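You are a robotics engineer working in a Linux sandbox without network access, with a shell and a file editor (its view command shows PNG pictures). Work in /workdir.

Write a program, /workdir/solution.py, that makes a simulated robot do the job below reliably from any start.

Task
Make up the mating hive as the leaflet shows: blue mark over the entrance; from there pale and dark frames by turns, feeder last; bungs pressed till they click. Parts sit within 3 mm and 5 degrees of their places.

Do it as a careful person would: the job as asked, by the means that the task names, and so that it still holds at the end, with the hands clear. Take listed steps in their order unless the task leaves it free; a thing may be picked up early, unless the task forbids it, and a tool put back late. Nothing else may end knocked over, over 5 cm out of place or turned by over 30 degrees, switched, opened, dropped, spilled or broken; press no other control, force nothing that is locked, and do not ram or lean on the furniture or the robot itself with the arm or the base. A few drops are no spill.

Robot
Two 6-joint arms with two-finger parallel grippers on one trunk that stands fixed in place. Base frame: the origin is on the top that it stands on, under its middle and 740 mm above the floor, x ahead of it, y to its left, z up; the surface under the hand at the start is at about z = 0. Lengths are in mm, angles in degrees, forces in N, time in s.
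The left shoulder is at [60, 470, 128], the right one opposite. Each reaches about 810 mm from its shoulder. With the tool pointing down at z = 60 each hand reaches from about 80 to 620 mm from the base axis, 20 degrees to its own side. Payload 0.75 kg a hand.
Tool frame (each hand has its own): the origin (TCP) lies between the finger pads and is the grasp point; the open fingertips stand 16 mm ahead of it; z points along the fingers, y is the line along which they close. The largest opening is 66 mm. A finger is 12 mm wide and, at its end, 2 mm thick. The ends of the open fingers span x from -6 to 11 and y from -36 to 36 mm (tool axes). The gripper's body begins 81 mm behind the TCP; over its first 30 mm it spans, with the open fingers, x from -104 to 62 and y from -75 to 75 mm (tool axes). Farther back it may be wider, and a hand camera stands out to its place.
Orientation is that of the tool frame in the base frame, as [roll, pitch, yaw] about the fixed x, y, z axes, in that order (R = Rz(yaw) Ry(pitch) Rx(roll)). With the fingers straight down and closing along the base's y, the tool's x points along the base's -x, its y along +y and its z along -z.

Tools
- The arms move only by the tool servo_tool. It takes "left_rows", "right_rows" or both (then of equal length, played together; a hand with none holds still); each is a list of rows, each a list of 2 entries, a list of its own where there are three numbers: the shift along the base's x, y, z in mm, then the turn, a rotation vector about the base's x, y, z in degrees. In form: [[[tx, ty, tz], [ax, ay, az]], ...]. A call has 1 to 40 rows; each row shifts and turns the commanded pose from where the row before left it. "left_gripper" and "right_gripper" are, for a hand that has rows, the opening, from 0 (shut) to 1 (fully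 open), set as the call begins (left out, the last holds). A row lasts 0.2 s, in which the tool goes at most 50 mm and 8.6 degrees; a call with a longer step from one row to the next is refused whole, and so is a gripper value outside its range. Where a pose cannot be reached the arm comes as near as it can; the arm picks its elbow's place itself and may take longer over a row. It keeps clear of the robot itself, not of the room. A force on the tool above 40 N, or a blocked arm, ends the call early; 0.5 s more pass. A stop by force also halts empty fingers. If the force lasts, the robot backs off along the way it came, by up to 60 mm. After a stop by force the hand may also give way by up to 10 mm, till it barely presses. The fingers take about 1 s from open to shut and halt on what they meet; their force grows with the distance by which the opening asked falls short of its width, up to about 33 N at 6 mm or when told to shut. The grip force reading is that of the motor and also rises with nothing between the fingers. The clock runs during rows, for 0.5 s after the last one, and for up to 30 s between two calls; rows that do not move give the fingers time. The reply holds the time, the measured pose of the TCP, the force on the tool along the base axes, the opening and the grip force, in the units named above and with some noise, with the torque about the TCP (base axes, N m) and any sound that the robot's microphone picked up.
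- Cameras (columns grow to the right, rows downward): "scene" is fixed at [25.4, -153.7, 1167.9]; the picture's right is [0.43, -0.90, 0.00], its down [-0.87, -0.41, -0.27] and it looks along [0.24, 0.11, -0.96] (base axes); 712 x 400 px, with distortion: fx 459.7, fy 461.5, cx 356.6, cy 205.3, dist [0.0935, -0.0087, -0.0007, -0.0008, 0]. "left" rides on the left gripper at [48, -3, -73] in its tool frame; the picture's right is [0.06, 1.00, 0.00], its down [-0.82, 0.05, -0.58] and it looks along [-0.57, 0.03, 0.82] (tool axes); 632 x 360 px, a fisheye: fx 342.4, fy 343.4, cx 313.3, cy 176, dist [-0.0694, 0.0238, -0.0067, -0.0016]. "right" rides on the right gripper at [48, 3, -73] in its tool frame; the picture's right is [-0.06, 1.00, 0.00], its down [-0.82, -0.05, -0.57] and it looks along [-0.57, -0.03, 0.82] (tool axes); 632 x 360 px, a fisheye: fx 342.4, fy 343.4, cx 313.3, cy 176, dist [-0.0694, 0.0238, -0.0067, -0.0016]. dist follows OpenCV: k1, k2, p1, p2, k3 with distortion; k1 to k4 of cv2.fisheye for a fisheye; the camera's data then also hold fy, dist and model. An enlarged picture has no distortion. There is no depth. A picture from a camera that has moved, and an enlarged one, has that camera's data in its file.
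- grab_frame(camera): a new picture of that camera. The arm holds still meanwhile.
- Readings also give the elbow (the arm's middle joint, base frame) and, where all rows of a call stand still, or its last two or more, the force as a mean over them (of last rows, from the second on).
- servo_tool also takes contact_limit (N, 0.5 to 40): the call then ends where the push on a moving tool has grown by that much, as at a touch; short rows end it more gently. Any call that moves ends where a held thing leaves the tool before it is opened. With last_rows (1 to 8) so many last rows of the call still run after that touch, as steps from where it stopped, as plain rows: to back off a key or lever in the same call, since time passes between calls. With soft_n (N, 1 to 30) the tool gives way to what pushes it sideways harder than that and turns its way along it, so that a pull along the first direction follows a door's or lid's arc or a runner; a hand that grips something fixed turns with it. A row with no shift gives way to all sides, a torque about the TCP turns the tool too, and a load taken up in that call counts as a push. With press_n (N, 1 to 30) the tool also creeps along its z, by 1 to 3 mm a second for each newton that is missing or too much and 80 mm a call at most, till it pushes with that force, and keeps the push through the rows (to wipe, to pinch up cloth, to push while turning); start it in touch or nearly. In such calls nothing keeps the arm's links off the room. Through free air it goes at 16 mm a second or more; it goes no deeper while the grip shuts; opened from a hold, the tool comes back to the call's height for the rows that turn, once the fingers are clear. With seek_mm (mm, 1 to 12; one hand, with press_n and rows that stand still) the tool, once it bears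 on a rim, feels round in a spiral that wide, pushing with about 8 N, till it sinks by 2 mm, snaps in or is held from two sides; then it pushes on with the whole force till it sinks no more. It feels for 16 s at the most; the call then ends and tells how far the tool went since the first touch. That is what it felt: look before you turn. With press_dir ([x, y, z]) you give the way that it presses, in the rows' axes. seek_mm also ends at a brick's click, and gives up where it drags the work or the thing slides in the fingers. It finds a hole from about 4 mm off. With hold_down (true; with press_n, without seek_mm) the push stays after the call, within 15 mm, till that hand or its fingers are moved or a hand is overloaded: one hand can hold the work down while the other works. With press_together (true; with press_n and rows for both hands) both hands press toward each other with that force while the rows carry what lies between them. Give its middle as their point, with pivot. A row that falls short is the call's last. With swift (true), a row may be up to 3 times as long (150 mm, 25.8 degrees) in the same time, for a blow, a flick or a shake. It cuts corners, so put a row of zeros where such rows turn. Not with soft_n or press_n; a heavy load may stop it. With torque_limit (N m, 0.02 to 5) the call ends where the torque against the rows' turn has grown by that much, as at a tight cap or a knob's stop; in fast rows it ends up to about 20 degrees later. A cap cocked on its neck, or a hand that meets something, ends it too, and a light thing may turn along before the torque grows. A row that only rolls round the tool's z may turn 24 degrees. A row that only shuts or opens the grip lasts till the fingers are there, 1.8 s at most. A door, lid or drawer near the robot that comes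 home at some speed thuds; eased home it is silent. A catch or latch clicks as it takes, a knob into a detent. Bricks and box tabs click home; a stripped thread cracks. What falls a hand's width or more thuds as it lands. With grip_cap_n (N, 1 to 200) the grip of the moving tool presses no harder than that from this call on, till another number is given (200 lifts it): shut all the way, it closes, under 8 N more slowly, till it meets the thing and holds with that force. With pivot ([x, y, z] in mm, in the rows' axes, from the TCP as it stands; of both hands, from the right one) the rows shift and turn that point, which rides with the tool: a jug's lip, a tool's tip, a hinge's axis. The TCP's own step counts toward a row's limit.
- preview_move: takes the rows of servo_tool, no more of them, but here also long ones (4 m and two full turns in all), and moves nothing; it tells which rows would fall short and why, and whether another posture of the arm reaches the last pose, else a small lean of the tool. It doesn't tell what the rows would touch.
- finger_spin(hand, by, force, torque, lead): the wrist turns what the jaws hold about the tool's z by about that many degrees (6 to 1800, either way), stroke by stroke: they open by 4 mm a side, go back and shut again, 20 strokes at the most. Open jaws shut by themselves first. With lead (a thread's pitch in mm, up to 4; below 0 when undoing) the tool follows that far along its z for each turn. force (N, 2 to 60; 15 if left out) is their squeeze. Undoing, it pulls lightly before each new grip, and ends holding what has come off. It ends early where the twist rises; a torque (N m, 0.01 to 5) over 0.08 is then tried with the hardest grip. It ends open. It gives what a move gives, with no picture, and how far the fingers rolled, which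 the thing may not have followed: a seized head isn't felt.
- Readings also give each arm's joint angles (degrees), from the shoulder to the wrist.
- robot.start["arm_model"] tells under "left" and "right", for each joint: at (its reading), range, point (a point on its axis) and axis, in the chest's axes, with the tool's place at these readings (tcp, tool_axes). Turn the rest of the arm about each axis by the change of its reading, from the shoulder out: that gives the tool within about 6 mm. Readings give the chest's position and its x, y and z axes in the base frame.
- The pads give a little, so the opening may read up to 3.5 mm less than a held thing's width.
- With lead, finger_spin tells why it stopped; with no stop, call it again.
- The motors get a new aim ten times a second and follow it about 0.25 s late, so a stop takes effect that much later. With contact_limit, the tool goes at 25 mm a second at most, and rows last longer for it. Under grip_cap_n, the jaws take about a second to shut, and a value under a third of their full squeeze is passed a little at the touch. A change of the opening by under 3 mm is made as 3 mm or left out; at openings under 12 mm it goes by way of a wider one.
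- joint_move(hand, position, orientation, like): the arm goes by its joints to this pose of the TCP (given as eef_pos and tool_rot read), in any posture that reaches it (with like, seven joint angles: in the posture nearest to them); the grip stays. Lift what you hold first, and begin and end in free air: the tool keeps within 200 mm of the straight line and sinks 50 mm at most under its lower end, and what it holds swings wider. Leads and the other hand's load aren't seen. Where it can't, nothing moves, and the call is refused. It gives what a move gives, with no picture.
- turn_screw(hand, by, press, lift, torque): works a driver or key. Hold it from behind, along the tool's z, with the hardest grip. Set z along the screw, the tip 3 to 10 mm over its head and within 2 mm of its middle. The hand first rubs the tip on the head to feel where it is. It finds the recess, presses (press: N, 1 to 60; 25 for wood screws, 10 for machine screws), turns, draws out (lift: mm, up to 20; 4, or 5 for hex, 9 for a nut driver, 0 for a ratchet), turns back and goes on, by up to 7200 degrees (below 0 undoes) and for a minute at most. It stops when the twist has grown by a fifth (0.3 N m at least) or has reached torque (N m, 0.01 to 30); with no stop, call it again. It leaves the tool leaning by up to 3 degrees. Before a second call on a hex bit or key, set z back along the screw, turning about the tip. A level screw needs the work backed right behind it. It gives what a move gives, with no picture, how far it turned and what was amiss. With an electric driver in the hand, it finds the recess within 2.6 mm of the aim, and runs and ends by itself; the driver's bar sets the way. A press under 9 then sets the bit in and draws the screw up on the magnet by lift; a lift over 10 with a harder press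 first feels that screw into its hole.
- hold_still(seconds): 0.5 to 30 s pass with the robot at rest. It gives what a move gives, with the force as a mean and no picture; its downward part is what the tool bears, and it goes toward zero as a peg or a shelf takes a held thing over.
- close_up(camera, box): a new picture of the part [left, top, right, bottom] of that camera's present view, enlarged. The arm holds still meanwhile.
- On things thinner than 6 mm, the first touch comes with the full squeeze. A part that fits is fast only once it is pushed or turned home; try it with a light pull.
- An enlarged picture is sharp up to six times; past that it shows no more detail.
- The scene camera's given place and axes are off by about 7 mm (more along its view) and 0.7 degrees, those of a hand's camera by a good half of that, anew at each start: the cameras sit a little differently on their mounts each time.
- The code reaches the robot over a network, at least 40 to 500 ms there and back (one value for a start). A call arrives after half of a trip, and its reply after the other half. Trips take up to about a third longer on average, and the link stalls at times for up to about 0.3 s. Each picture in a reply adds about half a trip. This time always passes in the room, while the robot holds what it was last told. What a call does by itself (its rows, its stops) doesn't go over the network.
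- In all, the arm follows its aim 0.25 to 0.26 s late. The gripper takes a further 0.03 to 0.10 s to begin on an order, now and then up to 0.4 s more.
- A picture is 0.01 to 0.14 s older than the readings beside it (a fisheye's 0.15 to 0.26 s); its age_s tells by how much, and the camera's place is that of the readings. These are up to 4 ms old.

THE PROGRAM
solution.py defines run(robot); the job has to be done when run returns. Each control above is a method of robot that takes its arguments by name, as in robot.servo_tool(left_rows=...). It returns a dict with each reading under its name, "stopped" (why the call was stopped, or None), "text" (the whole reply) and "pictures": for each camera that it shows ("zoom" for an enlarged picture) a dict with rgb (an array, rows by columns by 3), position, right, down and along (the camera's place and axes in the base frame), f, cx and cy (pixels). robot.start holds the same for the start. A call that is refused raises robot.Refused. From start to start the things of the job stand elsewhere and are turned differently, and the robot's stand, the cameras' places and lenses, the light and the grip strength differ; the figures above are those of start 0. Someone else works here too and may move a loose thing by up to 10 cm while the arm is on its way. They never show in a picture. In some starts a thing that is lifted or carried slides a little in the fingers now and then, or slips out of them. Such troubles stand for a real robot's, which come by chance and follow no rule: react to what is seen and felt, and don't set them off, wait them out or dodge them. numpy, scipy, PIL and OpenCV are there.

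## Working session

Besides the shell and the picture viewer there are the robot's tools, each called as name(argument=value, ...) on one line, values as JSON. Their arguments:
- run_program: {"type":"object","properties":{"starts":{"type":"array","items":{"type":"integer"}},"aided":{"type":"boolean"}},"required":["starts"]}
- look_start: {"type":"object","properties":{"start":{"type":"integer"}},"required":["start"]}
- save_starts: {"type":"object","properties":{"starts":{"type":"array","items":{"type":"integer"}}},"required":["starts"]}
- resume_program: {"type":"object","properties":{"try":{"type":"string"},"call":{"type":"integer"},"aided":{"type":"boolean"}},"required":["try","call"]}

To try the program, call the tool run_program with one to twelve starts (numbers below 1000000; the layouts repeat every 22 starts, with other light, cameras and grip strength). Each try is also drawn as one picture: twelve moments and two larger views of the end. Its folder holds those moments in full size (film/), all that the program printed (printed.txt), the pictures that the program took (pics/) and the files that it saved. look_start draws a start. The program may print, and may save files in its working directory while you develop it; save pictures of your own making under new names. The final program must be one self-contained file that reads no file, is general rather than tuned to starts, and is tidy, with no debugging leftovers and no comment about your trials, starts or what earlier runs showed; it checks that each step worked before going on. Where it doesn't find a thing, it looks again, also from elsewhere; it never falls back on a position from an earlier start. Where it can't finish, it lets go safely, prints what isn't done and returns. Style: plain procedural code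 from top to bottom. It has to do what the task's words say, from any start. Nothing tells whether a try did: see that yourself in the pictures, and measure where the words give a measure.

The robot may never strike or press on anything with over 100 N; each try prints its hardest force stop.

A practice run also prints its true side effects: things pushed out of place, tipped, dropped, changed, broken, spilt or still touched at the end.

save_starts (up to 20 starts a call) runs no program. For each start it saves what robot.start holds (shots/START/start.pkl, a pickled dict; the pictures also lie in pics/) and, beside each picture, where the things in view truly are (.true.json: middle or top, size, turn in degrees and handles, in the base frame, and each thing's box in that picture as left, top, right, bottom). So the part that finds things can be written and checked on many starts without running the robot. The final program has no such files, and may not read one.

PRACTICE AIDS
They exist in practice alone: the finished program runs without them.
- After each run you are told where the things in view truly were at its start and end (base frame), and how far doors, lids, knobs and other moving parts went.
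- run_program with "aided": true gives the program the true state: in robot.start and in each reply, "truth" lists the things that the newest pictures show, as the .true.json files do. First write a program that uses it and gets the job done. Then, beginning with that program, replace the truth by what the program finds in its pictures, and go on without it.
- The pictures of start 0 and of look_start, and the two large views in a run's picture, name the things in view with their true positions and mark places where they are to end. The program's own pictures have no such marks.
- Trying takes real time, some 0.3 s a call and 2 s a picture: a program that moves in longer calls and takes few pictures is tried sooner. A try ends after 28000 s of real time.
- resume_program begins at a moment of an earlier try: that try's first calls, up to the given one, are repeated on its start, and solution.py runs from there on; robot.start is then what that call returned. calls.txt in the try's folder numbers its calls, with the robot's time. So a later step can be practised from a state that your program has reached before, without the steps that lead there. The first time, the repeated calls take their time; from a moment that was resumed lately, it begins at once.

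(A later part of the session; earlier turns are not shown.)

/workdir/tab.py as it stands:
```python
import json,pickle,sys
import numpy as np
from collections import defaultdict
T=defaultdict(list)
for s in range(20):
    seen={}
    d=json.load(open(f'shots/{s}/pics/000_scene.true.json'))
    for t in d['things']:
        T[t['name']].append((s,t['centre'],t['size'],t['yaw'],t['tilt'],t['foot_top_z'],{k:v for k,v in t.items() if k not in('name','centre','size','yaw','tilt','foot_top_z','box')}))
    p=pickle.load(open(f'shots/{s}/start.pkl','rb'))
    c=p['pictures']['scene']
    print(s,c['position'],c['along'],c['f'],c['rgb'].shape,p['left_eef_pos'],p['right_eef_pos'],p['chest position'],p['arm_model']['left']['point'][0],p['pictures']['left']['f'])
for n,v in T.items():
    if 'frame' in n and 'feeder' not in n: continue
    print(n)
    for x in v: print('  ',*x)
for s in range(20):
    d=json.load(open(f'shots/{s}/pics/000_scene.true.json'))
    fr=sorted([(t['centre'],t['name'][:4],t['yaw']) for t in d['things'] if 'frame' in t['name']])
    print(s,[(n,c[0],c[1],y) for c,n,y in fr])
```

```bash
cd /workdir; ls runs/004_start0 runs/004_start0/pics; head -c 1800 runs/004_start0/printed.txt; cat runs/004_start0/calls.txt | head -20; cat > mont.py <<'E'
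import sys,cv2,numpy as np
def mont(files,out,cols=2,scale=1.0,label=True):
    ims=[]
    for f in files:
        im=cv2.imread(f) if isinstance(f,str) else f
        if scale!=1: im=cv2.resize(im,None,fx=scale,fy=scale,interpolation=cv2.INTER_AREA if scale<1 else cv2.INTER_CUBIC)
        if label and isinstance(f,str): cv2.putText(im,f.split('/')[-1][:-4],(3,12),0,0.4,(0,255,255),1)
        ims.append(im)
    h=max(i.shape[0] for i in ims);w=max(i.shape[1] for i in ims)
    ims=[np.pad(i,((0,h-i.shape[0]),(0,w-i.shape[1]),(0,0))) for i in ims]
    while len(ims)%cols: ims.append(ims[0]*0)
    cv2.imwrite(out,np.vstack([np.hstack(ims[i:i+cols]) for i in range(0,len(ims),cols)]))
if __name__=='__main__':
    mont(sys.argv[4:],sys.argv[1],int(sys.argv[2]),float(sys.argv[3]))
E
ls runs/004_start0/pics/*zoom*.png
```

```text
runs/004_start0:
calls.txt
film
film.png
pics
printed.txt
solution.py

runs/004_start0/pics:
000_left.json
000_left.png
000_right.json
000_right.png
000_scene.json
000_scene.png
002_scene.json
002_scene.png
003_zoom.json
003_zoom.png
004_zoom.json
004_zoom.png
005_zoom.json
005_zoom.png
006_zoom.json
006_zoom.png
007_zoom.json
007_zoom.png
008_zoom.json
008_zoom.png
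009_zoom.json
009_zoom.png
010_zoom.json
010_zoom.png
011_zoom.json
011_zoom.png
012_zoom.json
012_zoom.png
t: 2.2
left_eef_pos: [243.4, 529.1, 304.4]
left_tool_rot: [-179.6, -1.2, 179.9]
left_force: [0.5, 0.3, -3.5]
left_torque: [0.04, -0.16, 0.01]
left_gripper_width: 66.0
left_gripper_force: 0.1
left_joint angles: [-17.8, -28.5, 0.0, 102.3, 0.0, 107.5, -18.0]
left_elbow: [-25.8, 442.0, 420.1]
right_eef_pos: [184.6, -427.0, 311.2]
right_tool_rot: [179.8, 0.2, -179.8]
right_force: [2.5, 0.4, 2.5]
right_torque: [0.02, -0.17, -0.06]
right_gripper_width: 66.0
right_gripper_force: 0.1
right_joint angles: [18.8, -39.9, 0.0, 107.5, 0.2, 112.2, 18.7]
right_elbow: [-79.0, -517.1, 396.2]
left joints allow a turn about the tool's z of: [150.0, -190.0]
right joints allow a turn about the tool's z of: [150.0, -190.0]
chest position: [-0.0, -0.1, 127.9]
chest axes: [[1.0, 0.0, 0.0], [0.0, 1.0, 0.0], [0.0, 0.0, 1.0]]
taken
dict_keys(['stopped', 'text', 'taken', 'pictures'])
{'position': array([  25.4, -153.7, 1167.9]), 'right': array([ 0.4299, -0.9029,  0.    ]), 'down': array([-0.8703, -0.4144, -0.2664]), 'along': array([ 0.2405,  0.1145, -0.9639]), 'f': 1250.2, 'cx': 226.3, 'cy': 545.6, 'age_s': 0.057, 'rgb': (398, 712, 3)}
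{'position': array([  25.4, -153.7, 1167.9]), 'right': array([ 0.4299, -0.9029,  0.    ]), 'down': array([-0.8703, -0.4144, -0.2664]), 'along': array([ 0.2405,  0.1145, -0.9639]), 'f': 3174.7, 'cx': 332.4, 'cy': 1386.8, 'age_s': 0.07, 'rgb': (398, 712, 3)}
{'position': array([  25.4, -153.7, 1167.9]), 'right': array([ 0.4299, -0.9029,  0.    ]), 'down': array([-0.8703, -0.4144, -0.2664]), 'along': array([ 0.2405,  0.1145, -0.9639]), 'f': 2347.9, 'cx': -88.8, 'cy': 1025.2, 'age_s': 0.083, 'rgb': (398, 712, 3)}
{'position': array([  25.4, -153.7, 1167.9]), 'right': array([ 0.4299, -0.9029,  0.    ]), 'down': array([-0.8703, -0.4144, -0.2664]), 'along': array([ 0.2405,  1 2.2 s servo_tool
2 2.2 s grab_frame
3 2.3 s close_up
4 2.4 s close_up
5 2.5 s close_up
6 2.5 s close_up
7 2.6 s close_up
8 2.7 s close_up
9 2.8 s close_up
10 2.9 s close_up
11 2.9 s close_up
12 3.0 s close_up
runs/004_start0/pics/003_zoom.png
runs/004_start0/pics/004_zoom.png
runs/004_start0/pics/005_zoom.png
runs/004_start0/pics/006_zoom.png
runs/004_start0/pics/007_zoom.png
runs/004_start0/pics/008_zoom.png
runs/004_start0/pics/009_zoom.png
runs/004_start0/pics/010_zoom.png
runs/004_start0/pics/011_zoom.png
runs/004_start0/pics/012_zoom.png
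```

View /workdir/runs/004_start0/film.png

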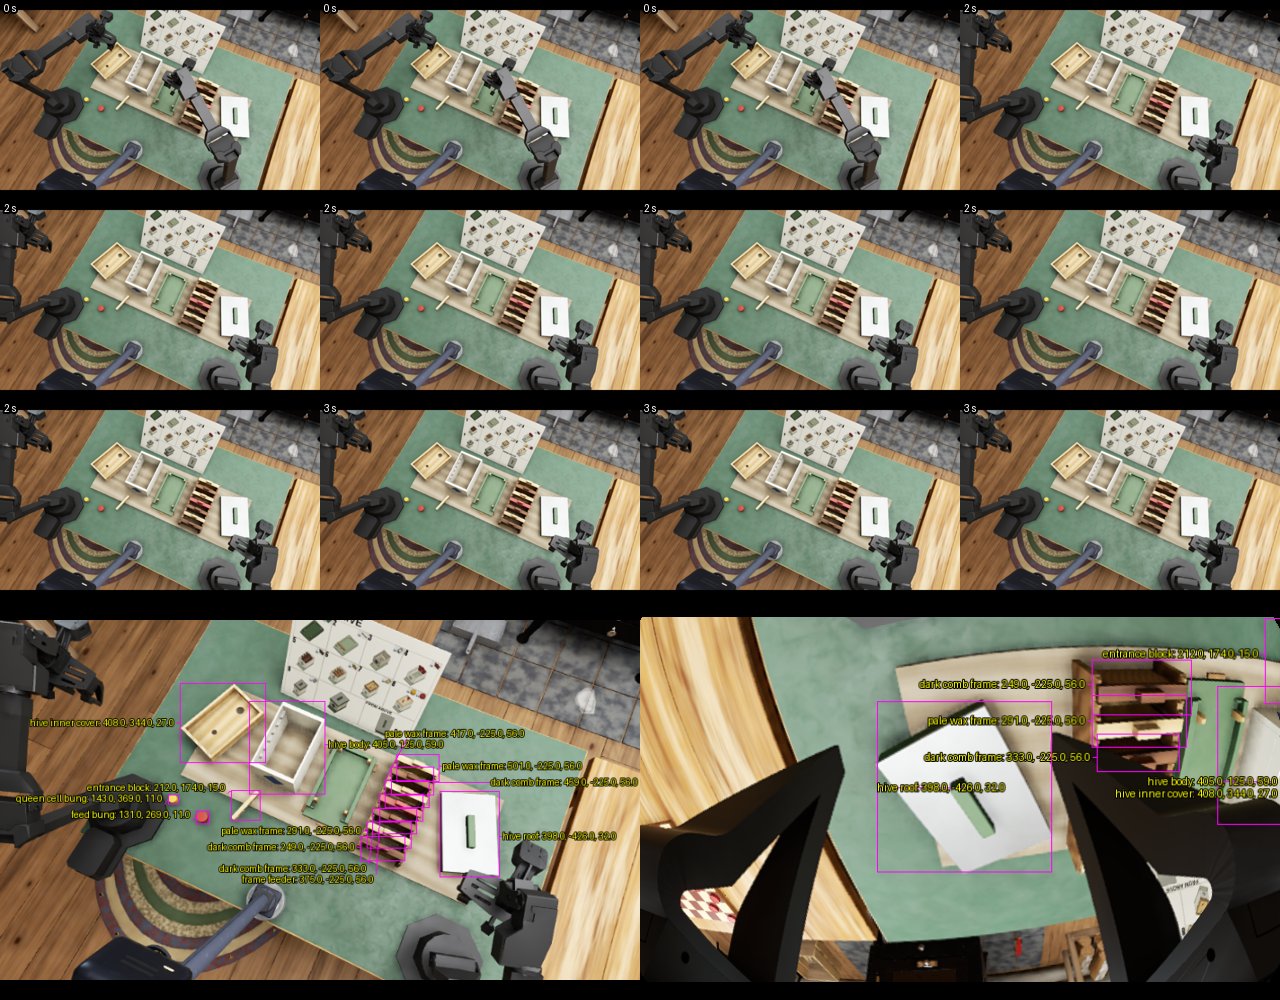

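```bash
cd /workdir; P=runs/004_start0/pics; python3 mont.py v/a.png 2 1 $P/004_zoom.png $P/005_zoom.png $P/006_zoom.png $P/007_zoom.png; python3 mont.py v/b.png 2 1 $P/008_zoom.png $P/009_zoom.png $P/010_zoom.png $P/011_zoom.png $P/012_zoom.png $P/003_zoom.png
```

```text
(no output)
```

View /workdir/v/a.png

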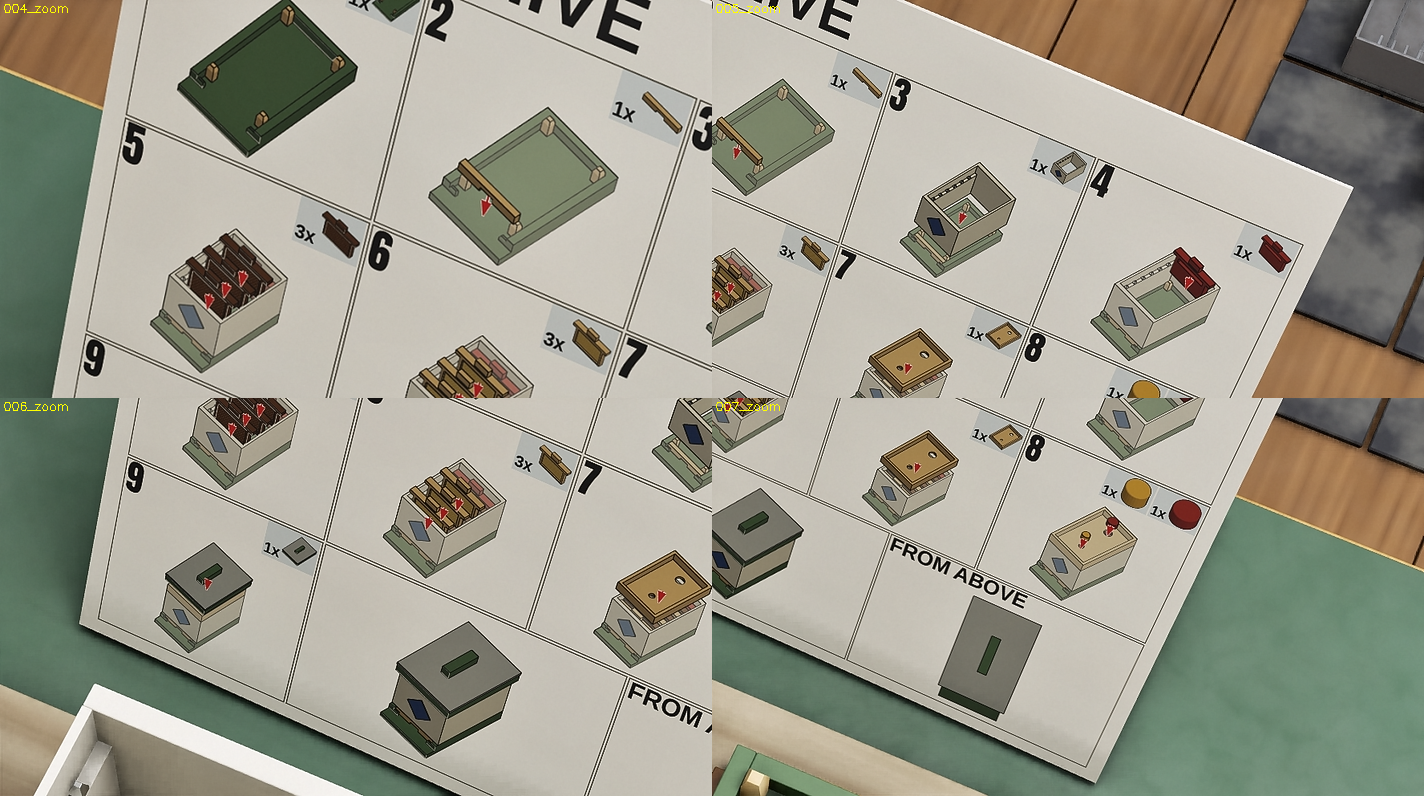

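View /workdir/v/b.png

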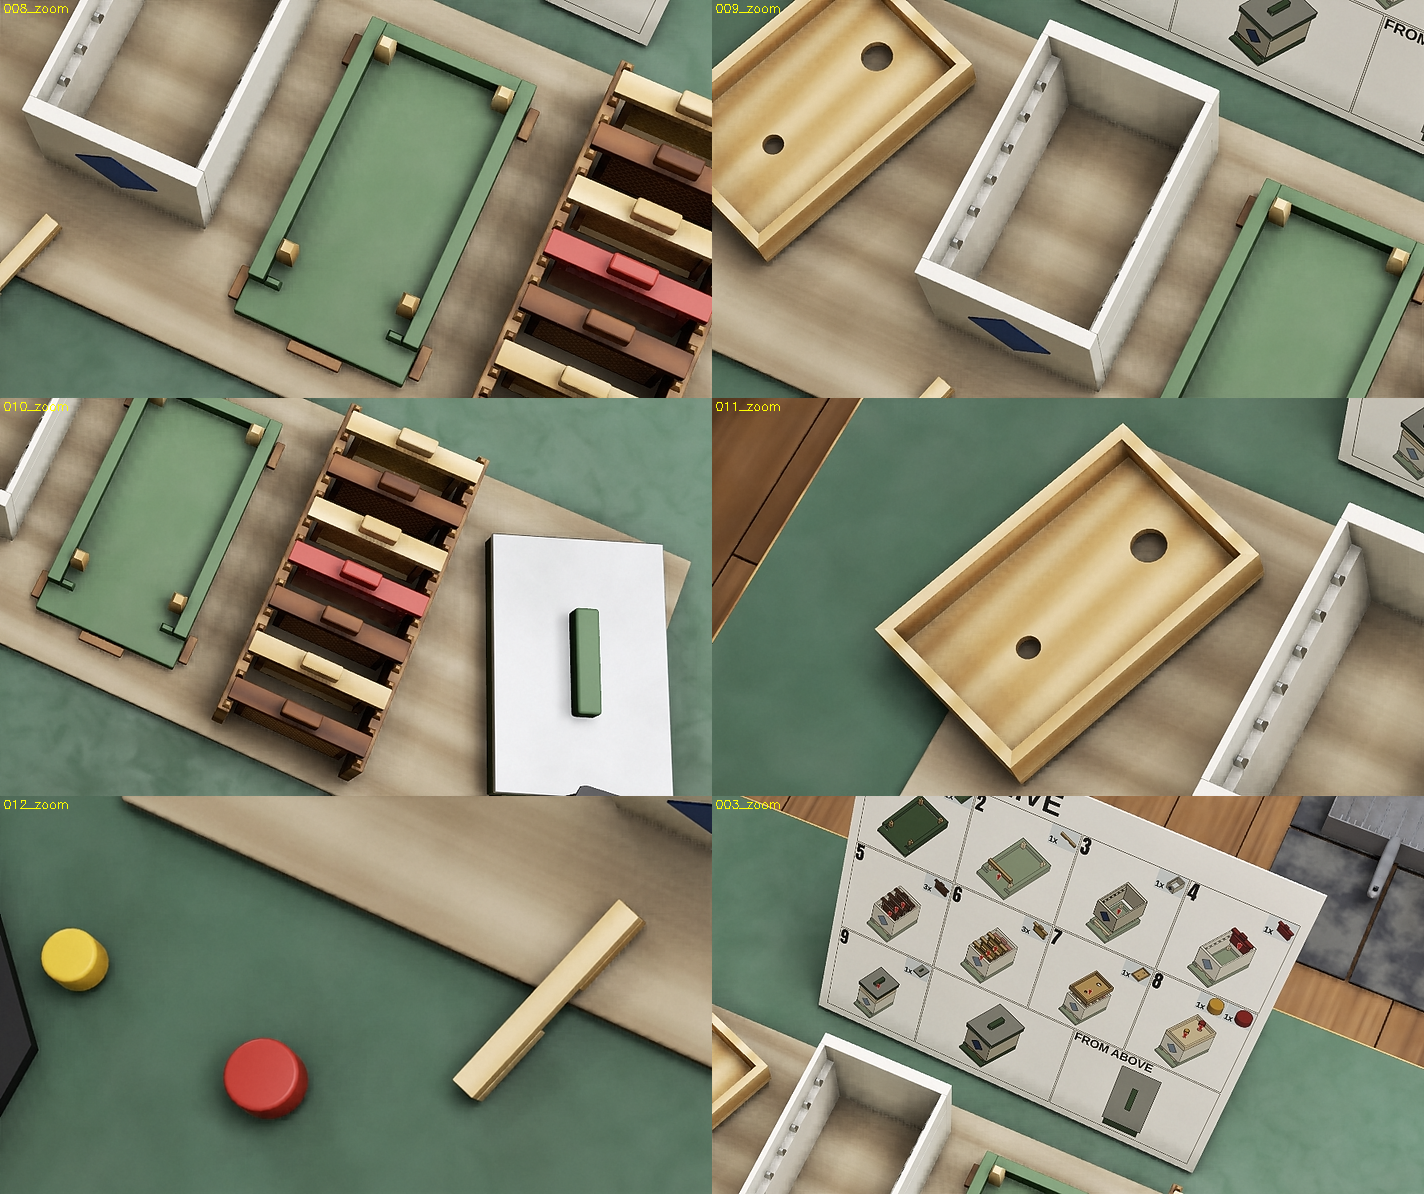

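```bash
cd /workdir
cat > dev.py <<'E'
import numpy as np, cv2, pickle
from scipy.spatial.transform import Rotation as Ro
def pose_of(r,h):
    return np.array(r[h+'_eef_pos'],float), Ro.from_euler('xyz',r[h+'_tool_rot'],degrees=True).as_matrix()
def down(yaw=0,pitch=0,roll=0):
    # tool straight down, camera looking towards base +x turned by yaw; pitch>0 lifts the camera's view
    return Ro.from_euler('z',yaw,degrees=True).as_matrix()@Ro.from_euler('y',-pitch,degrees=True).as_matrix()@Ro.from_euler('x',roll,degrees=True).as_matrix()@np.diag([-1.,1,-1])
class Arm:
    def __init__(s,robot):
        s.robot=robot; s.r=robot.start; s.cmd={h:pose_of(s.r,h) for h in('left','right')}
    def go(s,h,p,R=None,step=40,rest=1,**k):
        p0,R0=s.cmd[h]; p=np.array(p,float)
        if R is None: R=R0
        w=Ro.from_matrix(R@R0.T).as_rotvec(degrees=True); d=p-p0
        n=int(max(1,np.ceil(np.linalg.norm(d)/step),np.ceil(np.linalg.norm(w)/8)))
        rows=[[list(d/n),list(w/n)]]*n+[[[0,0,0],[0,0,0]]]*rest
        s.r=s.robot.servo_tool(**{h+'_rows':rows},**k); s.cmd[h]=(p,R)
        pp,RR=pose_of(s.r,h)
        print(h,'cmd',p.round(1),'err',(pp-p).round(1),'rot',Ro.from_matrix(RR@R.T).as_rotvec(degrees=True).round(1),'F',s.r[h+'_force'],'w',s.r[h+'_gripper_width'],s.r['stopped'] or '')
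        return s.r
E
cat > solution.py <<'E'
import sys; sys.path.insert(0,'/workdir')
from dev import *
def run(robot):
    A=Arm(robot)
    h='right'
    p,R=A.cmd[h]
    for i in range(2): A.go(h,p)
    for ax in range(3):
        for sg in (1,-1):
            for i in range(6):
                p=p.copy(); p[ax]+=sg*1.5; A.go(h,p)
    A.go(h,[340,-50,120]); 
    for i in range(3): A.go(h,[340,-50,120],rest=4)
    print(A.r['text'],A.r.keys())
E
```

```text
(no output)
```

run_program(starts=[0])

```text
start 0: the program ran to its end; ended at 43 s after 42 calls; force stops 0; side effects: none; picture: runs/005_start0/film.png
truly, at the start (base frame, mm): entrance block middle [212.0, 174.0, 15.0], turned -18.0 degrees; hive body middle [405.0, 125.0, 59.0], turned -90.0 degrees; pale wax frame middle [417.0, -225.0, 56.0], turned -90.0 degrees; dark comb frame middle [249.0, -225.0, 56.0], turned -90.0 degrees; pale wax frame middle [291.0, -225.0, 56.0], turned -90.0 degrees; dark comb frame middle [333.0, -225.0, 56.0], turned -90.0 degrees; pale wax frame middle [501.0, -225.0, 56.0], turned -90.0 degrees; dark comb frame middle [459.0, -225.0, 56.0], turned -90.0 degrees; frame feeder middle [375.0, -225.0, 56.0], turned -90.0 degrees; hive inner cover middle [408.0, 344.0, 27.0], turned -111.0 degrees; hive roof middle [398.0, -426.0, 32.0], turned 111.0 degrees; feed bung middle [131.0, 269.0, 11.0], turned 16.0 degrees; queen cell bung middle [143.0, 369.0, 11.0], turned 163.0 degrees; hive floor middle [374.0, -50.0, 28.0], turned -90.0 degrees; hive work board middle [375.0, -50.0, 40.0], turned -90.0 degrees; hive leaflet middle [671.0, 31.0, 133.0], turned -92.0 degrees
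truly, at the end (base frame, mm): entrance block middle [212.0, 174.0, 15.0], turned -18.0 degrees; hive body middle [405.0, 125.0, 59.0], turned -90.0 degrees; pale wax frame middle [417.0, -225.0, 56.0], turned -90.0 degrees; dark comb frame middle [249.0, -225.0, 56.0], turned -90.0 degrees; pale wax frame middle [291.0, -225.0, 56.0], turned -90.0 degrees; dark comb frame middle [333.0, -225.0, 56.0], turned -90.0 degrees; pale wax frame middle [501.0, -225.0, 56.0], turned -90.0 degrees; dark comb frame middle [459.0, -225.0, 56.0], turned -90.0 degrees; frame feeder middle [375.0, -225.0, 56.0], turned -90.0 degrees; hive inner cover middle [408.0, 344.0, 27.0], turned -111.0 degrees; hive roof middle [398.0, -426.0, 32.0], turned 111.0 degrees; feed bung middle [131.0, 269.0, 11.0], turned 16.0 degrees; queen cell bung middle [143.0, 369.0, 11.0], turned 163.0 degrees; hive floor middle [374.0, -50.0, 28.0], turned -90.0 degrees; hive work board middle [375.0, -50.0, 40.0], turned -90.0 degrees; hive leaflet middle [671.0, 31.0, 133.0], turned -92.0 degrees
9.1] rot [-0.8  0.6 -0.1] F [-0.9, -1.8, -3.0] w 66.0 
right cmd [342.  -92.  230.8] err [-0.4  1.6 -6.7] rot [-0.6  0.4 -0.1] F [-2.1, -1.5, -3.2] w 66.0 
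right cmd [342.  -92.  232.3] err [-0.1  1.6 -6.8] rot [-0.6  0.4 -0.1] F [-1.3, -3.0, -4.2] w 66.0 
right cmd [342.  -92.  230.8] err [-0.1  1.6 -5. ] rot [-0.5  0.4 -0.1] F [-0.7, -0.7, -1.0] w 66.0 
right cmd [342.  -92.  229.3] err [ 0.   1.6 -3.4] rot [-0.5  0.4 -0.1] F [2.1, 3.8, 1.8] w 66.0 
right cmd [342.  -92.  227.8] err [ 0.1  1.8 -4. ] rot [-0.5  0.3 -0.1] F [3.5, 5.2, 3.5] w 66.0 
right cmd [342.  -92.  226.3] err [ 0.3  1.5 -3.7] rot [-0.5  0.4 -0.1] F [4.1, 5.3, 3.7] w 66.0 
right cmd [342.  -92.  224.8] err [ 0.4  2.1 -3.6] rot [-0.5  0.3 -0.1] F [4.5, 5.4, 2.8] w 66.0 
right cmd [342.  -92.  223.3] err [ 0.4  1.8 -5.2] rot [-0.6  0.4 -0.1] F [4.5, 5.6, 2.8] w 66.0 
right cmd [340. -50. 120.] err [ 0.1 -2.4  7.5] rot [ 0.6 -0.5 -0. ] F [1.5, 0.4, 3.7] w 66.0 
right cmd [340. -50. 120.] err [-0.1 -2.5  7. ] rot [ 0.6 -0.4 -0. ] F [0.9, 0.5, 1.5] w 66.0 
right cmd [340. -50. 120.] err [-0.1 -2.7  6.6] rot [ 0.5 -0.4 -0. ] F [0.1, 0.5, 2.3] w 66.0 
right cmd [340. -50. 120.] err [-0.3 -2.7  6.1] rot [ 0.5 -0.4  0.1] F [0.3, 0.4, 2.1] w 66.0 
t: 42.8
left_eef_pos: [400.4, 329.7, 224.4]
left_tool_rot: [179.9, -0.7, -179.9]
left_force: [0.2, -0.5, 0.5]
left_mean force: [0.14, -0.08, 0.15]
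left_torque: [0.02, 0.02, -0.02]
left_gripper_width: 66.0
left_gripper_force: 0.1
left_joint angles: [22.3, 2.1, 0.0, 88.2, 0.2, 90.4, 22.3]
left_elbow: [124.9, 442.9, 425.9]
right_eef_pos: [339.7, -52.7, 126.1]
right_tool_rot: [-180.0, 0.1, -179.9]
right_force: [0.3, 0.4, 2.1]
right_mean force: [0.32, -0.05, 1.97]
right_torque: [-0.12, 0.08, 0.03]
right_gripper_width: 66.0
right_gripper_force: 0.2
right_joint angles: [56.2, 30.6, 0.0, 65.2, -0.1, 84.2, 56.1]
right_elbow: [173.0, -300.8, 356.0]
right joints allow a turn about the tool's z of: [110.0, -230.0]
chest position: [-0.0, -0.1, 127.9]
chest axes: [[1.0, 0.0, 0.0], [0.0, 1.0, 0.0], [0.0, 0.0, 1.0]] dict_keys(['stopped', 'text', 't', 'left_eef_pos', 'left_tool_rot', 'left_force', 'left_mean force', 'left_torque', 'left_gripper_width', 'left_gripper_force', 'left_joint angles', 'left_elbow', 'right_eef_pos', 'right_tool_rot', 'right_force', 'right_mean force', 'right_torque', 'right_gripper_width', 'right_gripper_force', 'right_joint angles', 'right_elbow', "right joints allow a turn about the tool's z of", 'chest position', 'chest axes', 'pictures'])
```

```bash
cd /workdir; cat $(ls -d runs/* | tail -1)/printed.txt | head -44
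```

```text
right cmd [342.  -92.  223.3] err [0.  0.1 0.1] rot [0. 0. 0.] F [-2.5, -2.9, -2.5] w 66.0 
right cmd [342.  -92.  223.3] err [-0.1  0.1  0.2] rot [0. 0. 0.] F [-2.2, -1.4, -2.1] w 66.0 
right cmd [343.5 -92.  223.3] err [-1.4  0.2  1.7] rot [0. 0. 0.] F [-4.7, -5.9, -4.0] w 66.0 
right cmd [345.  -92.  223.3] err [-1.8  0.3  3. ] rot [ 0.2 -0.2 -0.1] F [-4.1, -4.0, -1.8] w 66.0 
right cmd [346.5 -92.  223.3] err [-2.4 -0.4  3.1] rot [ 0.2 -0.2 -0.1] F [-4.9, -5.7, -3.7] w 66.0 
right cmd [348.  -92.  223.3] err [-2.7  0.3  4.1] rot [ 0.5 -0.4 -0.1] F [-5.6, -6.8, -4.6] w 66.0 
right cmd [349.5 -92.  223.3] err [-2.4 -0.7  4.1] rot [ 0.5 -0.4 -0.1] F [-6.2, -6.3, -3.2] w 66.0 
right cmd [351.  -92.  223.3] err [-2.5  0.   4.5] rot [ 0.5 -0.4 -0. ] F [-5.4, -6.8, -3.6] w 66.0 
right cmd [349.5 -92.  223.3] err [-0.9  0.   4.4] rot [ 0.5 -0.4 -0.1] F [1.1, 1.2, 1.2] w 66.0 
right cmd [348.  -92.  223.3] err [ 0.6 -0.1  4.2] rot [ 0.5 -0.4 -0.1] F [0.6, 0.5, 0.9] w 66.0 
right cmd [346.5 -92.  223.3] err [ 0.8 -1.2  0.5] rot [ 0. -0.  0.] F [3.1, 3.1, 2.0] w 66.0 
right cmd [345.  -92.  223.3] err [ 1.4 -0.6 -0.3] rot [-0.1  0.1  0. ] F [2.4, 4.1, 3.6] w 66.0 
right cmd [343.5 -92.  223.3] err [ 1.7 -0.7 -2.2] rot [-0.3  0.2  0. ] F [4.4, 5.1, 2.3] w 66.0 
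right cmd [342.  -92.  223.3] err [ 1.7 -0.1 -4.5] rot [-0.5  0.4  0. ] F [5.1, 5.1, 2.8] w 66.0 
right cmd [342.  -90.5 223.3] err [ 0.9 -1.  -4.4] rot [-0.5  0.3  0. ] F [-1.8, -3.0, -3.0] w 66.0 
right cmd [342.  -89.  223.3] err [ 1.3 -1.4 -2.5] rot [-0.2  0.1  0. ] F [-2.8, -3.1, -3.4] w 66.0 
right cmd [342.  -87.5 223.3] err [ 0.8 -1.3  0.1] rot [ 0.1 -0.1 -0. ] F [-3.4, -5.7, -4.0] w 66.0 
right cmd [342.  -86.  223.3] err [ 0.4 -1.6  3.5] rot [ 0.4 -0.3 -0. ] F [-3.4, -6.7, -4.2] w 66.0 
right cmd [342.  -84.5 223.3] err [ 0.5 -2.5  4.6] rot [ 0.5 -0.4 -0. ] F [-4.2, -7.1, -4.9] w 66.0 
right cmd [342.  -83.  223.3] err [ 0.4 -2.2  3.7] rot [ 0.5 -0.4 -0. ] F [-5.3, -6.8, -3.7] w 66.0 
right cmd [342.  -84.5 223.3] err [ 0.4 -0.6  3.7] rot [ 0.5 -0.4 -0. ] F [-4.1, -5.4, -2.5] w 66.0 
right cmd [342.  -86.  223.3] err [0.1 0.4 2.6] rot [ 0.3 -0.2 -0. ] F [2.4, 3.0, 2.4] w 66.0 
right cmd [342.  -87.5 223.3] err [-0.4  1.3  0.8] rot [ 0. -0.  0.] F [2.8, 4.1, 2.2] w 66.0 
right cmd [342.  -89.  223.3] err [-0.2  1.5 -2.6] rot [-0.3  0.2  0. ] F [3.6, 4.8, 3.1] w 66.0 
right cmd [342.  -90.5 223.3] err [ 0.1  2.1 -3.5] rot [-0.4  0.3 -0.1] F [3.7, 6.9, 3.5] w 66.0 
right cmd [342.  -92.  223.3] err [-0.1  2.4 -6.2] rot [-0.7  0.5 -0.1] F [4.8, 6.3, 3.2] w 66.0 
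right cmd [342.  -92.  224.8] err [-0.1  2.4 -7.6] rot [-0.7  0.5 -0.1] F [1.1, 1.4, -1.1] w 66.0 
right cmd [342.  -92.  226.3] err [-0.2  2.1 -8.7] rot [-0.8  0.5 -0.1] F [-0.8, -0.2, -3.1] w 66.0 
right cmd [342.  -92.  227.8] err [-0.2  1.7 -8.9] rot [-0.8  0.6 -0.1] F [-1.8, -1.1, -3.6] w 66.0 
right cmd [342.  -92.  229.3] err [-0.4  1.5 -9.1] rot [-0.8  0.6 -0.1] F [-0.9, -1.8, -3.0] w 66.0 
right cmd [342.  -92.  230.8] err [-0.4  1.6 -6.7] rot [-0.6  0.4 -0.1] F [-2.1, -1.5, -3.2] w 66.0 
right cmd [342.  -92.  232.3] err [-0.1  1.6 -6.8] rot [-0.6  0.4 -0.1] F [-1.3, -3.0, -4.2] w 66.0 
right cmd [342.  -92.  230.8] err [-0.1  1.6 -5. ] rot [-0.5  0.4 -0.1] F [-0.7, -0.7, -1.0] w 66.0 
right cmd [342.  -92.  229.3] err [ 0.   1.6 -3.4] rot [-0.5  0.4 -0.1] F [2.1, 3.8, 1.8] w 66.0 
right cmd [342.  -92.  227.8] err [ 0.1  1.8 -4. ] rot [-0.5  0.3 -0.1] F [3.5, 5.2, 3.5] w 66.0 
right cmd [342.  -92.  226.3] err [ 0.3  1.5 -3.7] rot [-0.5  0.4 -0.1] F [4.1, 5.3, 3.7] w 66.0 
right cmd [342.  -92.  224.8] err [ 0.4  2.1 -3.6] rot [-0.5  0.3 -0.1] F [4.5, 5.4, 2.8] w 66.0 
right cmd [342.  -92.  223.3] err [ 0.4  1.8 -5.2] rot [-0.6  0.4 -0.1] F [4.5, 5.6, 2.8] w 66.0 
right cmd [340. -50. 120.] err [ 0.1 -2.4  7.5] rot [ 0.6 -0.5 -0. ] F [1.5, 0.4, 3.7] w 66.0 
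right cmd [340. -50. 120.] err [-0.1 -2.5  7. ] rot [ 0.6 -0.4 -0. ] F [0.9, 0.5, 1.5] w 66.0 
right cmd [340. -50. 120.] err [-0.1 -2.7  6.6] rot [ 0.5 -0.4 -0. ] F [0.1, 0.5, 2.3] w 66.0 
right cmd [340. -50. 120.] err [-0.3 -2.7  6.1] rot [ 0.5 -0.4  0.1] F [0.3, 0.4, 2.1] w 66.0 
t: 42.8
left_eef_pos: [400.4, 329.7, 224.4]
```

```bash
cd /workdir; cat >> dev.py <<'E'
    def snap(s,cam,box=None,tag=''):
        r=s.robot.grab_frame(camera=cam) if box is None else s.robot.close_up(camera=cam,box=[int(b) for b in box])
        p=list(r['pictures'].values())[0]
        if not hasattr(s,'log'): s.log=[]
        s.log.append(dict(cam=cam,box=box,tag=tag,pic=p,read={k:v for k,v in s.r.items() if k not in('pictures','text')},cmd=dict(s.cmd)))
        return p
    def save(s,name='log.pkl'):
        pickle.dump(dict(log=s.log,start=s.robot.start),open(name,'wb'))
    def aim(s,h,target,dist,yaw=0,pitch=0):
        R=down(yaw,pitch); along=R@np.array([-.57,0,.82]); cam=np.array(target)-along*dist
        p=cam-R@np.array([48,0,-73.]); s.go(h,p,R,rest=2)
E
cat > solution.py <<'E'
import sys; sys.path.insert(0,'/workdir')
from dev import *
def run(robot):
    A=Arm(robot)
    A.go('left',[240,500,300])
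    A.go('right',[300,-50,260])
    Z=[216,20,416,134]; M=[158,0,474,180]
    for tg,d,yaw,pit in [([374,-50,20],330,0,-20),([280,-50,20],230,0,-25),([280,-50,20],230,0,0),([280,-50,20],250,70,-10),([420,-50,20],260,70,-10),([375,-225,80],280,0,-20),([300,-225,80],260,-60,0),([400,-426,40],330,0,-20)]:
        A.aim('right',tg,d,yaw,pit); A.snap('right'); A.snap('right',M); 
    A.go('right',[200,-430,300],down())
    for tg,d,yaw,pit in [([405,125,100],300,0,-20),([405,125,100],260,-90,-10),([408,344,30],300,0,-20),([212,174,15],200,-90,0),([135,300,10],200,-120,20)]:
        A.aim('left',tg,d,yaw,pit); A.snap('left'); A.snap('left',M)
    A.save()
E
```

```text
(no output)
```

run_program(starts=[0])

```text
start 0: the program ran to its end; ended at 38 s after 42 calls; force stops 0; side effects: none; picture: runs/006_start0/film.png
truly, at the start (base frame, mm): entrance block middle [212.0, 174.0, 15.0], turned -18.0 degrees; hive body middle [405.0, 125.0, 59.0], turned -90.0 degrees; pale wax frame middle [417.0, -225.0, 56.0], turned -90.0 degrees; dark comb frame middle [249.0, -225.0, 56.0], turned -90.0 degrees; pale wax frame middle [291.0, -225.0, 56.0], turned -90.0 degrees; dark comb frame middle [333.0, -225.0, 56.0], turned -90.0 degrees; pale wax frame middle [501.0, -225.0, 56.0], turned -90.0 degrees; dark comb frame middle [459.0, -225.0, 56.0], turned -90.0 degrees; frame feeder middle [375.0, -225.0, 56.0], turned -90.0 degrees; hive inner cover middle [408.0, 344.0, 27.0], turned -111.0 degrees; hive roof middle [398.0, -426.0, 32.0], turned 111.0 degrees; feed bung middle [131.0, 269.0, 11.0], turned 16.0 degrees; queen cell bung middle [143.0, 369.0, 11.0], turned 163.0 degrees; hive floor middle [374.0, -50.0, 28.0], turned -90.0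 degrees; hive work board middle [375.0, -50.0, 40.0], turned -90.0 degrees; hive leaflet middle [671.0, 31.0, 133.0], turned -92.0 degrees
truly, at the end (base frame, mm): entrance block middle [212.0, 174.0, 15.0], turned -18.0 degrees; hive body middle [405.0, 125.0, 59.0], turned -90.0 degrees; pale wax frame middle [417.0, -225.0, 56.0], turned -90.0 degrees; dark comb frame middle [249.0, -225.0, 56.0], turned -90.0 degrees; pale wax frame middle [291.0, -225.0, 56.0], turned -90.0 degrees; dark comb frame middle [333.0, -225.0, 56.0], turned -90.0 degrees; pale wax frame middle [501.0, -225.0, 56.0], turned -90.0 degrees; dark comb frame middle [459.0, -225.0, 56.0], turned -90.0 degrees; frame feeder middle [375.0, -225.0, 56.0], turned -90.0 degrees; hive inner cover middle [408.0, 344.0, 27.0], turned -111.0 degrees; hive roof middle [398.0, -426.0, 32.0], turned 111.0 degrees; feed bung middle [131.0, 269.0, 11.0], turned 16.0 degrees; queen cell bung middle [143.0, 369.0, 11.0], turned 163.0 degrees
left cmd [240. 500. 300.] err [4.  1.  2.8] rot [-0.5 -0.2  0. ] F [3.7, 0.3, 2.1] w 66.0 
right cmd [300. -50. 260.] err [ 0.4 -1.8  3.4] rot [ 0.3 -0.3 -0. ] F [-3.7, -8.2, -6.1] w 66.0 
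right cmd [309.9 -50.  253.6] err [-3.9 -0.1  5.9] rot [ 0.4 -6.7 -0.1] F [-3.5, -3.4, -2.1] w 66.0 
right cmd [253.5 -50.  159.9] err [-2.7 -1.5 -9.4] rot [-1.4 -5.9 -0.4] F [5.7, 7.8, 2.1] w 66.0 
right cmd [196.9 -50.  135.6] err [-4.4 -2.  -5.8] rot [-1.1 -6.3  0.3] F [2.4, 5.7, -0.2] w 66.0 
right cmd [ 256.  -115.9  166.4] err [-5.2 -1.  -7.2] rot [ 4.7 -0.1 -0.1] F [-0.6, 0.5, -3.2] w 66.0 
right cmd [ 394.6 -119.8  175.5] err [-7.1 -1.8  3.7] rot [ 6.3 -0.7 -0.2] F [-6.0, -5.5, -3.2] w 66.0 
right cmd [ 323.7 -225.   265.3] err [-0.5  2.3 -2.5] rot [-0.1 -5.8  0. ] F [3.8, 3.5, 1.5] w 66.0 
right cmd [ 249.9 -138.2  220.2] err [-5.5 -4.7  8.3] rot [-6.2 -3.8  0.1] F [-1.7, -5.3, -2.2] w 66.0 
right cmd [ 335.9 -426.   273.6] err [-5.2 -1.   7.9] rot [ 0.9 -6.5 -0.3] F [-4.4, 0.0, -3.4] w 66.0 
right cmd [ 200. -430.  300.] err [-2.  -1.1  9.9] rot [ 0.9 -6.5  0.3] F [3.0, 0.1, 4.0] w 66.0 
left cmd [348.6 125.  304.6] err [-9.7 39.8 -1.6] rot [ 0.1 -2.8  0.4] F [-6.8, 6.9, -7.7] w 66.0 
left cmd [405.  199.3 255.5] err [ -8.2  35.3 -10.8] rot [-1.7  2.3  0.3] F [2.8, -3.4, 0.5] w 66.0 
left cmd [351.6 344.  234.6] err [-8.6 38.6 -4.2] rot [-0.  -1.4 -0.2] F [5.9, -1.3, 2.3] w 66.0 
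left cmd [212. 240. 106.] err [-11.1  39.6  -0.3] rot [-2.1  1.4  0.6] F [2.8, -3.7, 0.8] w 66.0 
left cmd [181.6 380.7  72.9] err [  0.3 -11.8  14.6] rot [ 4.7  0.  10.4] F [5.1, -2.3, 0.1] w 66.0
```

```bash
cd /workdir; D=$(ls -d runs/* | tail -1); ls $D;  python3 mont.py v/a.png 3 0.8 $(ls $D/pics/*right.png $D/pics/*left.png | grep -v 000_)
```

```text
calls.txt
film
film.png
log.pkl
pics
printed.txt
solution.py
```

View /workdir/v/a.png

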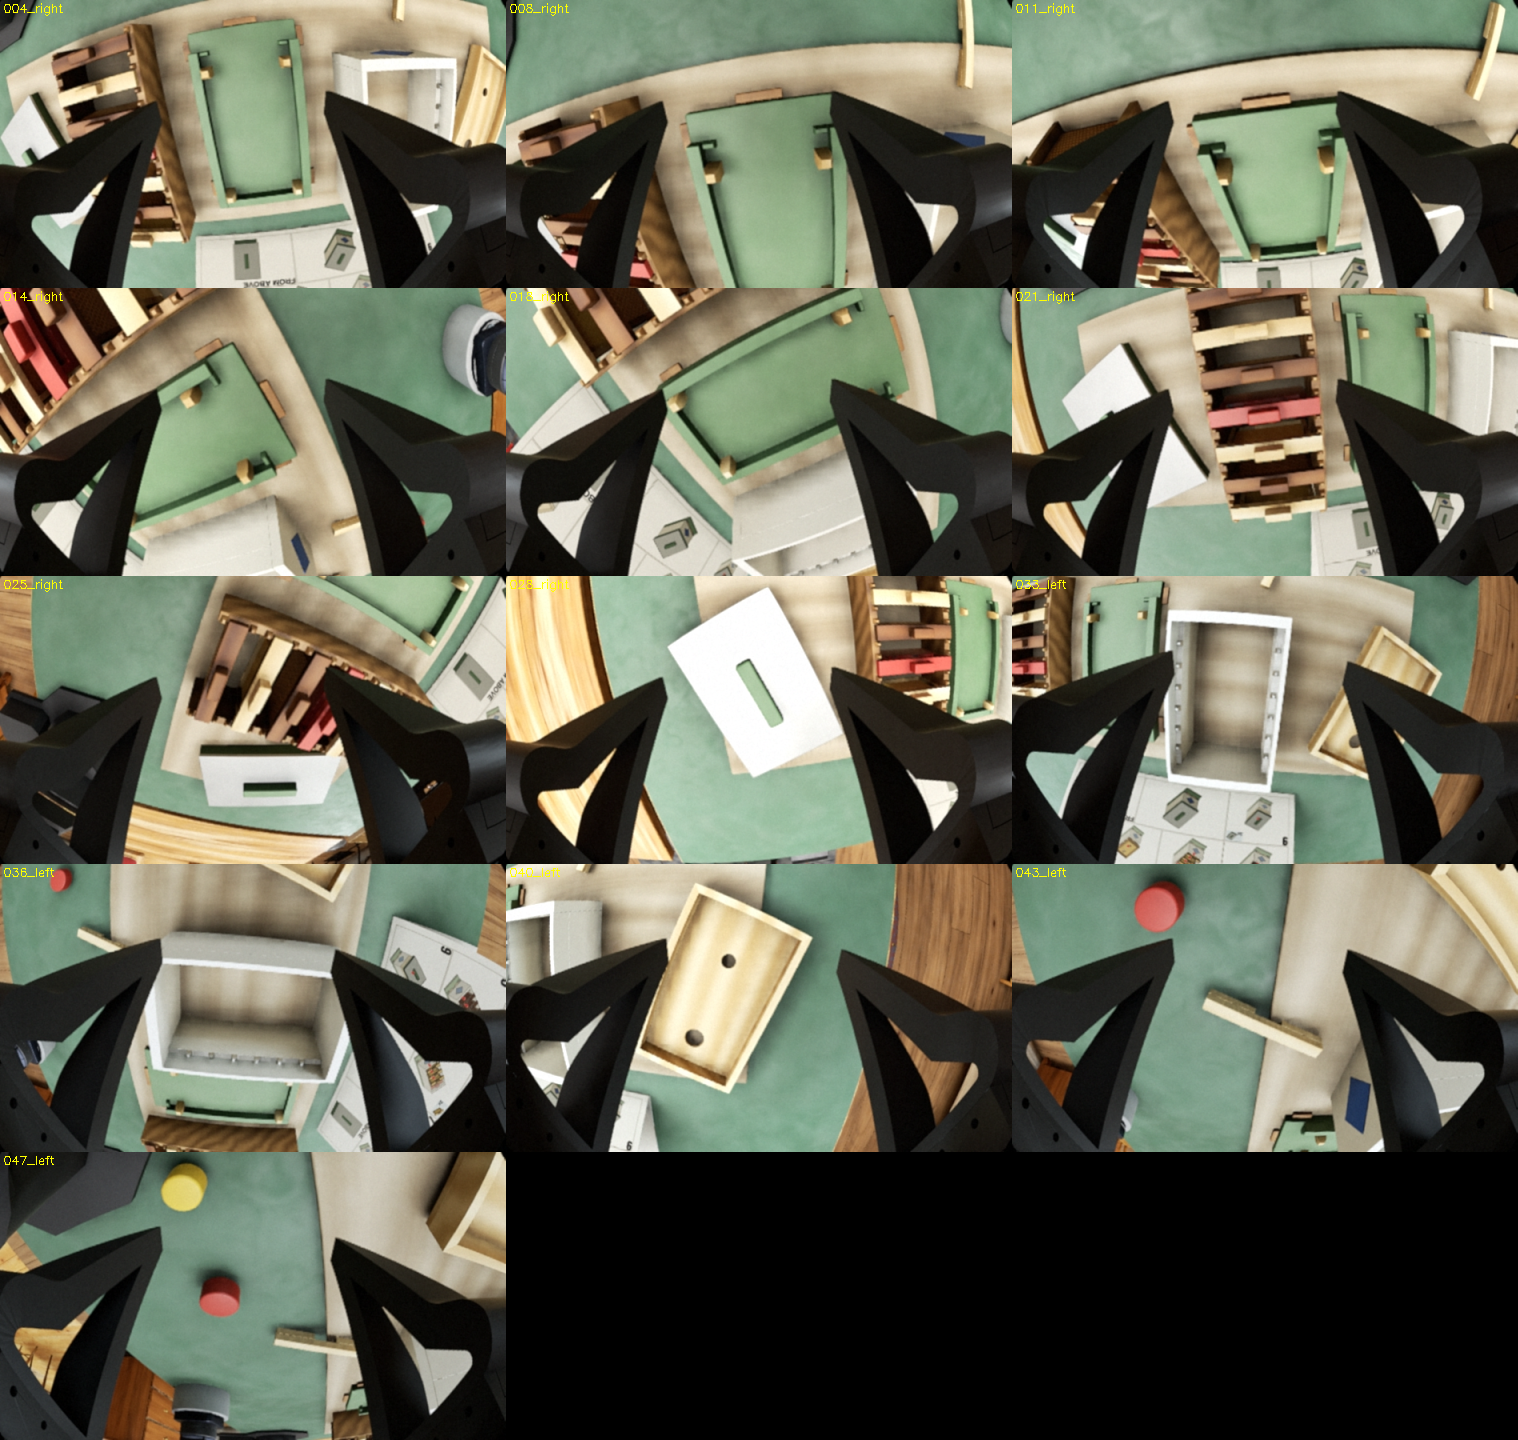

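```bash
cd /workdir; D=runs/006_start0; ls $D/pics/*zoom.png | tr '\n' ' '; P=$D/pics; python3 mont.py v/a.png 2 1 $P/009_zoom.png $P/012_zoom.png $P/015_zoom.png $P/026_zoom.png $P/037_zoom.png $P/044_zoom.png $P/048_zoom.png $P/034_zoom.png
```

```text
runs/006_start0/pics/005_zoom.png runs/006_start0/pics/009_zoom.png runs/006_start0/pics/012_zoom.png runs/006_start0/pics/015_zoom.png runs/006_start0/pics/019_zoom.png runs/006_start0/pics/022_zoom.png runs/006_start0/pics/026_zoom.png runs/006_start0/pics/029_zoom.png runs/006_start0/pics/034_zoom.png runs/006_start0/pics/037_zoom.png runs/006_start0/pics/041_zoom.png runs/006_start0/pics/044_zoom.png runs/006_start0/pics/048_zoom.png 
```

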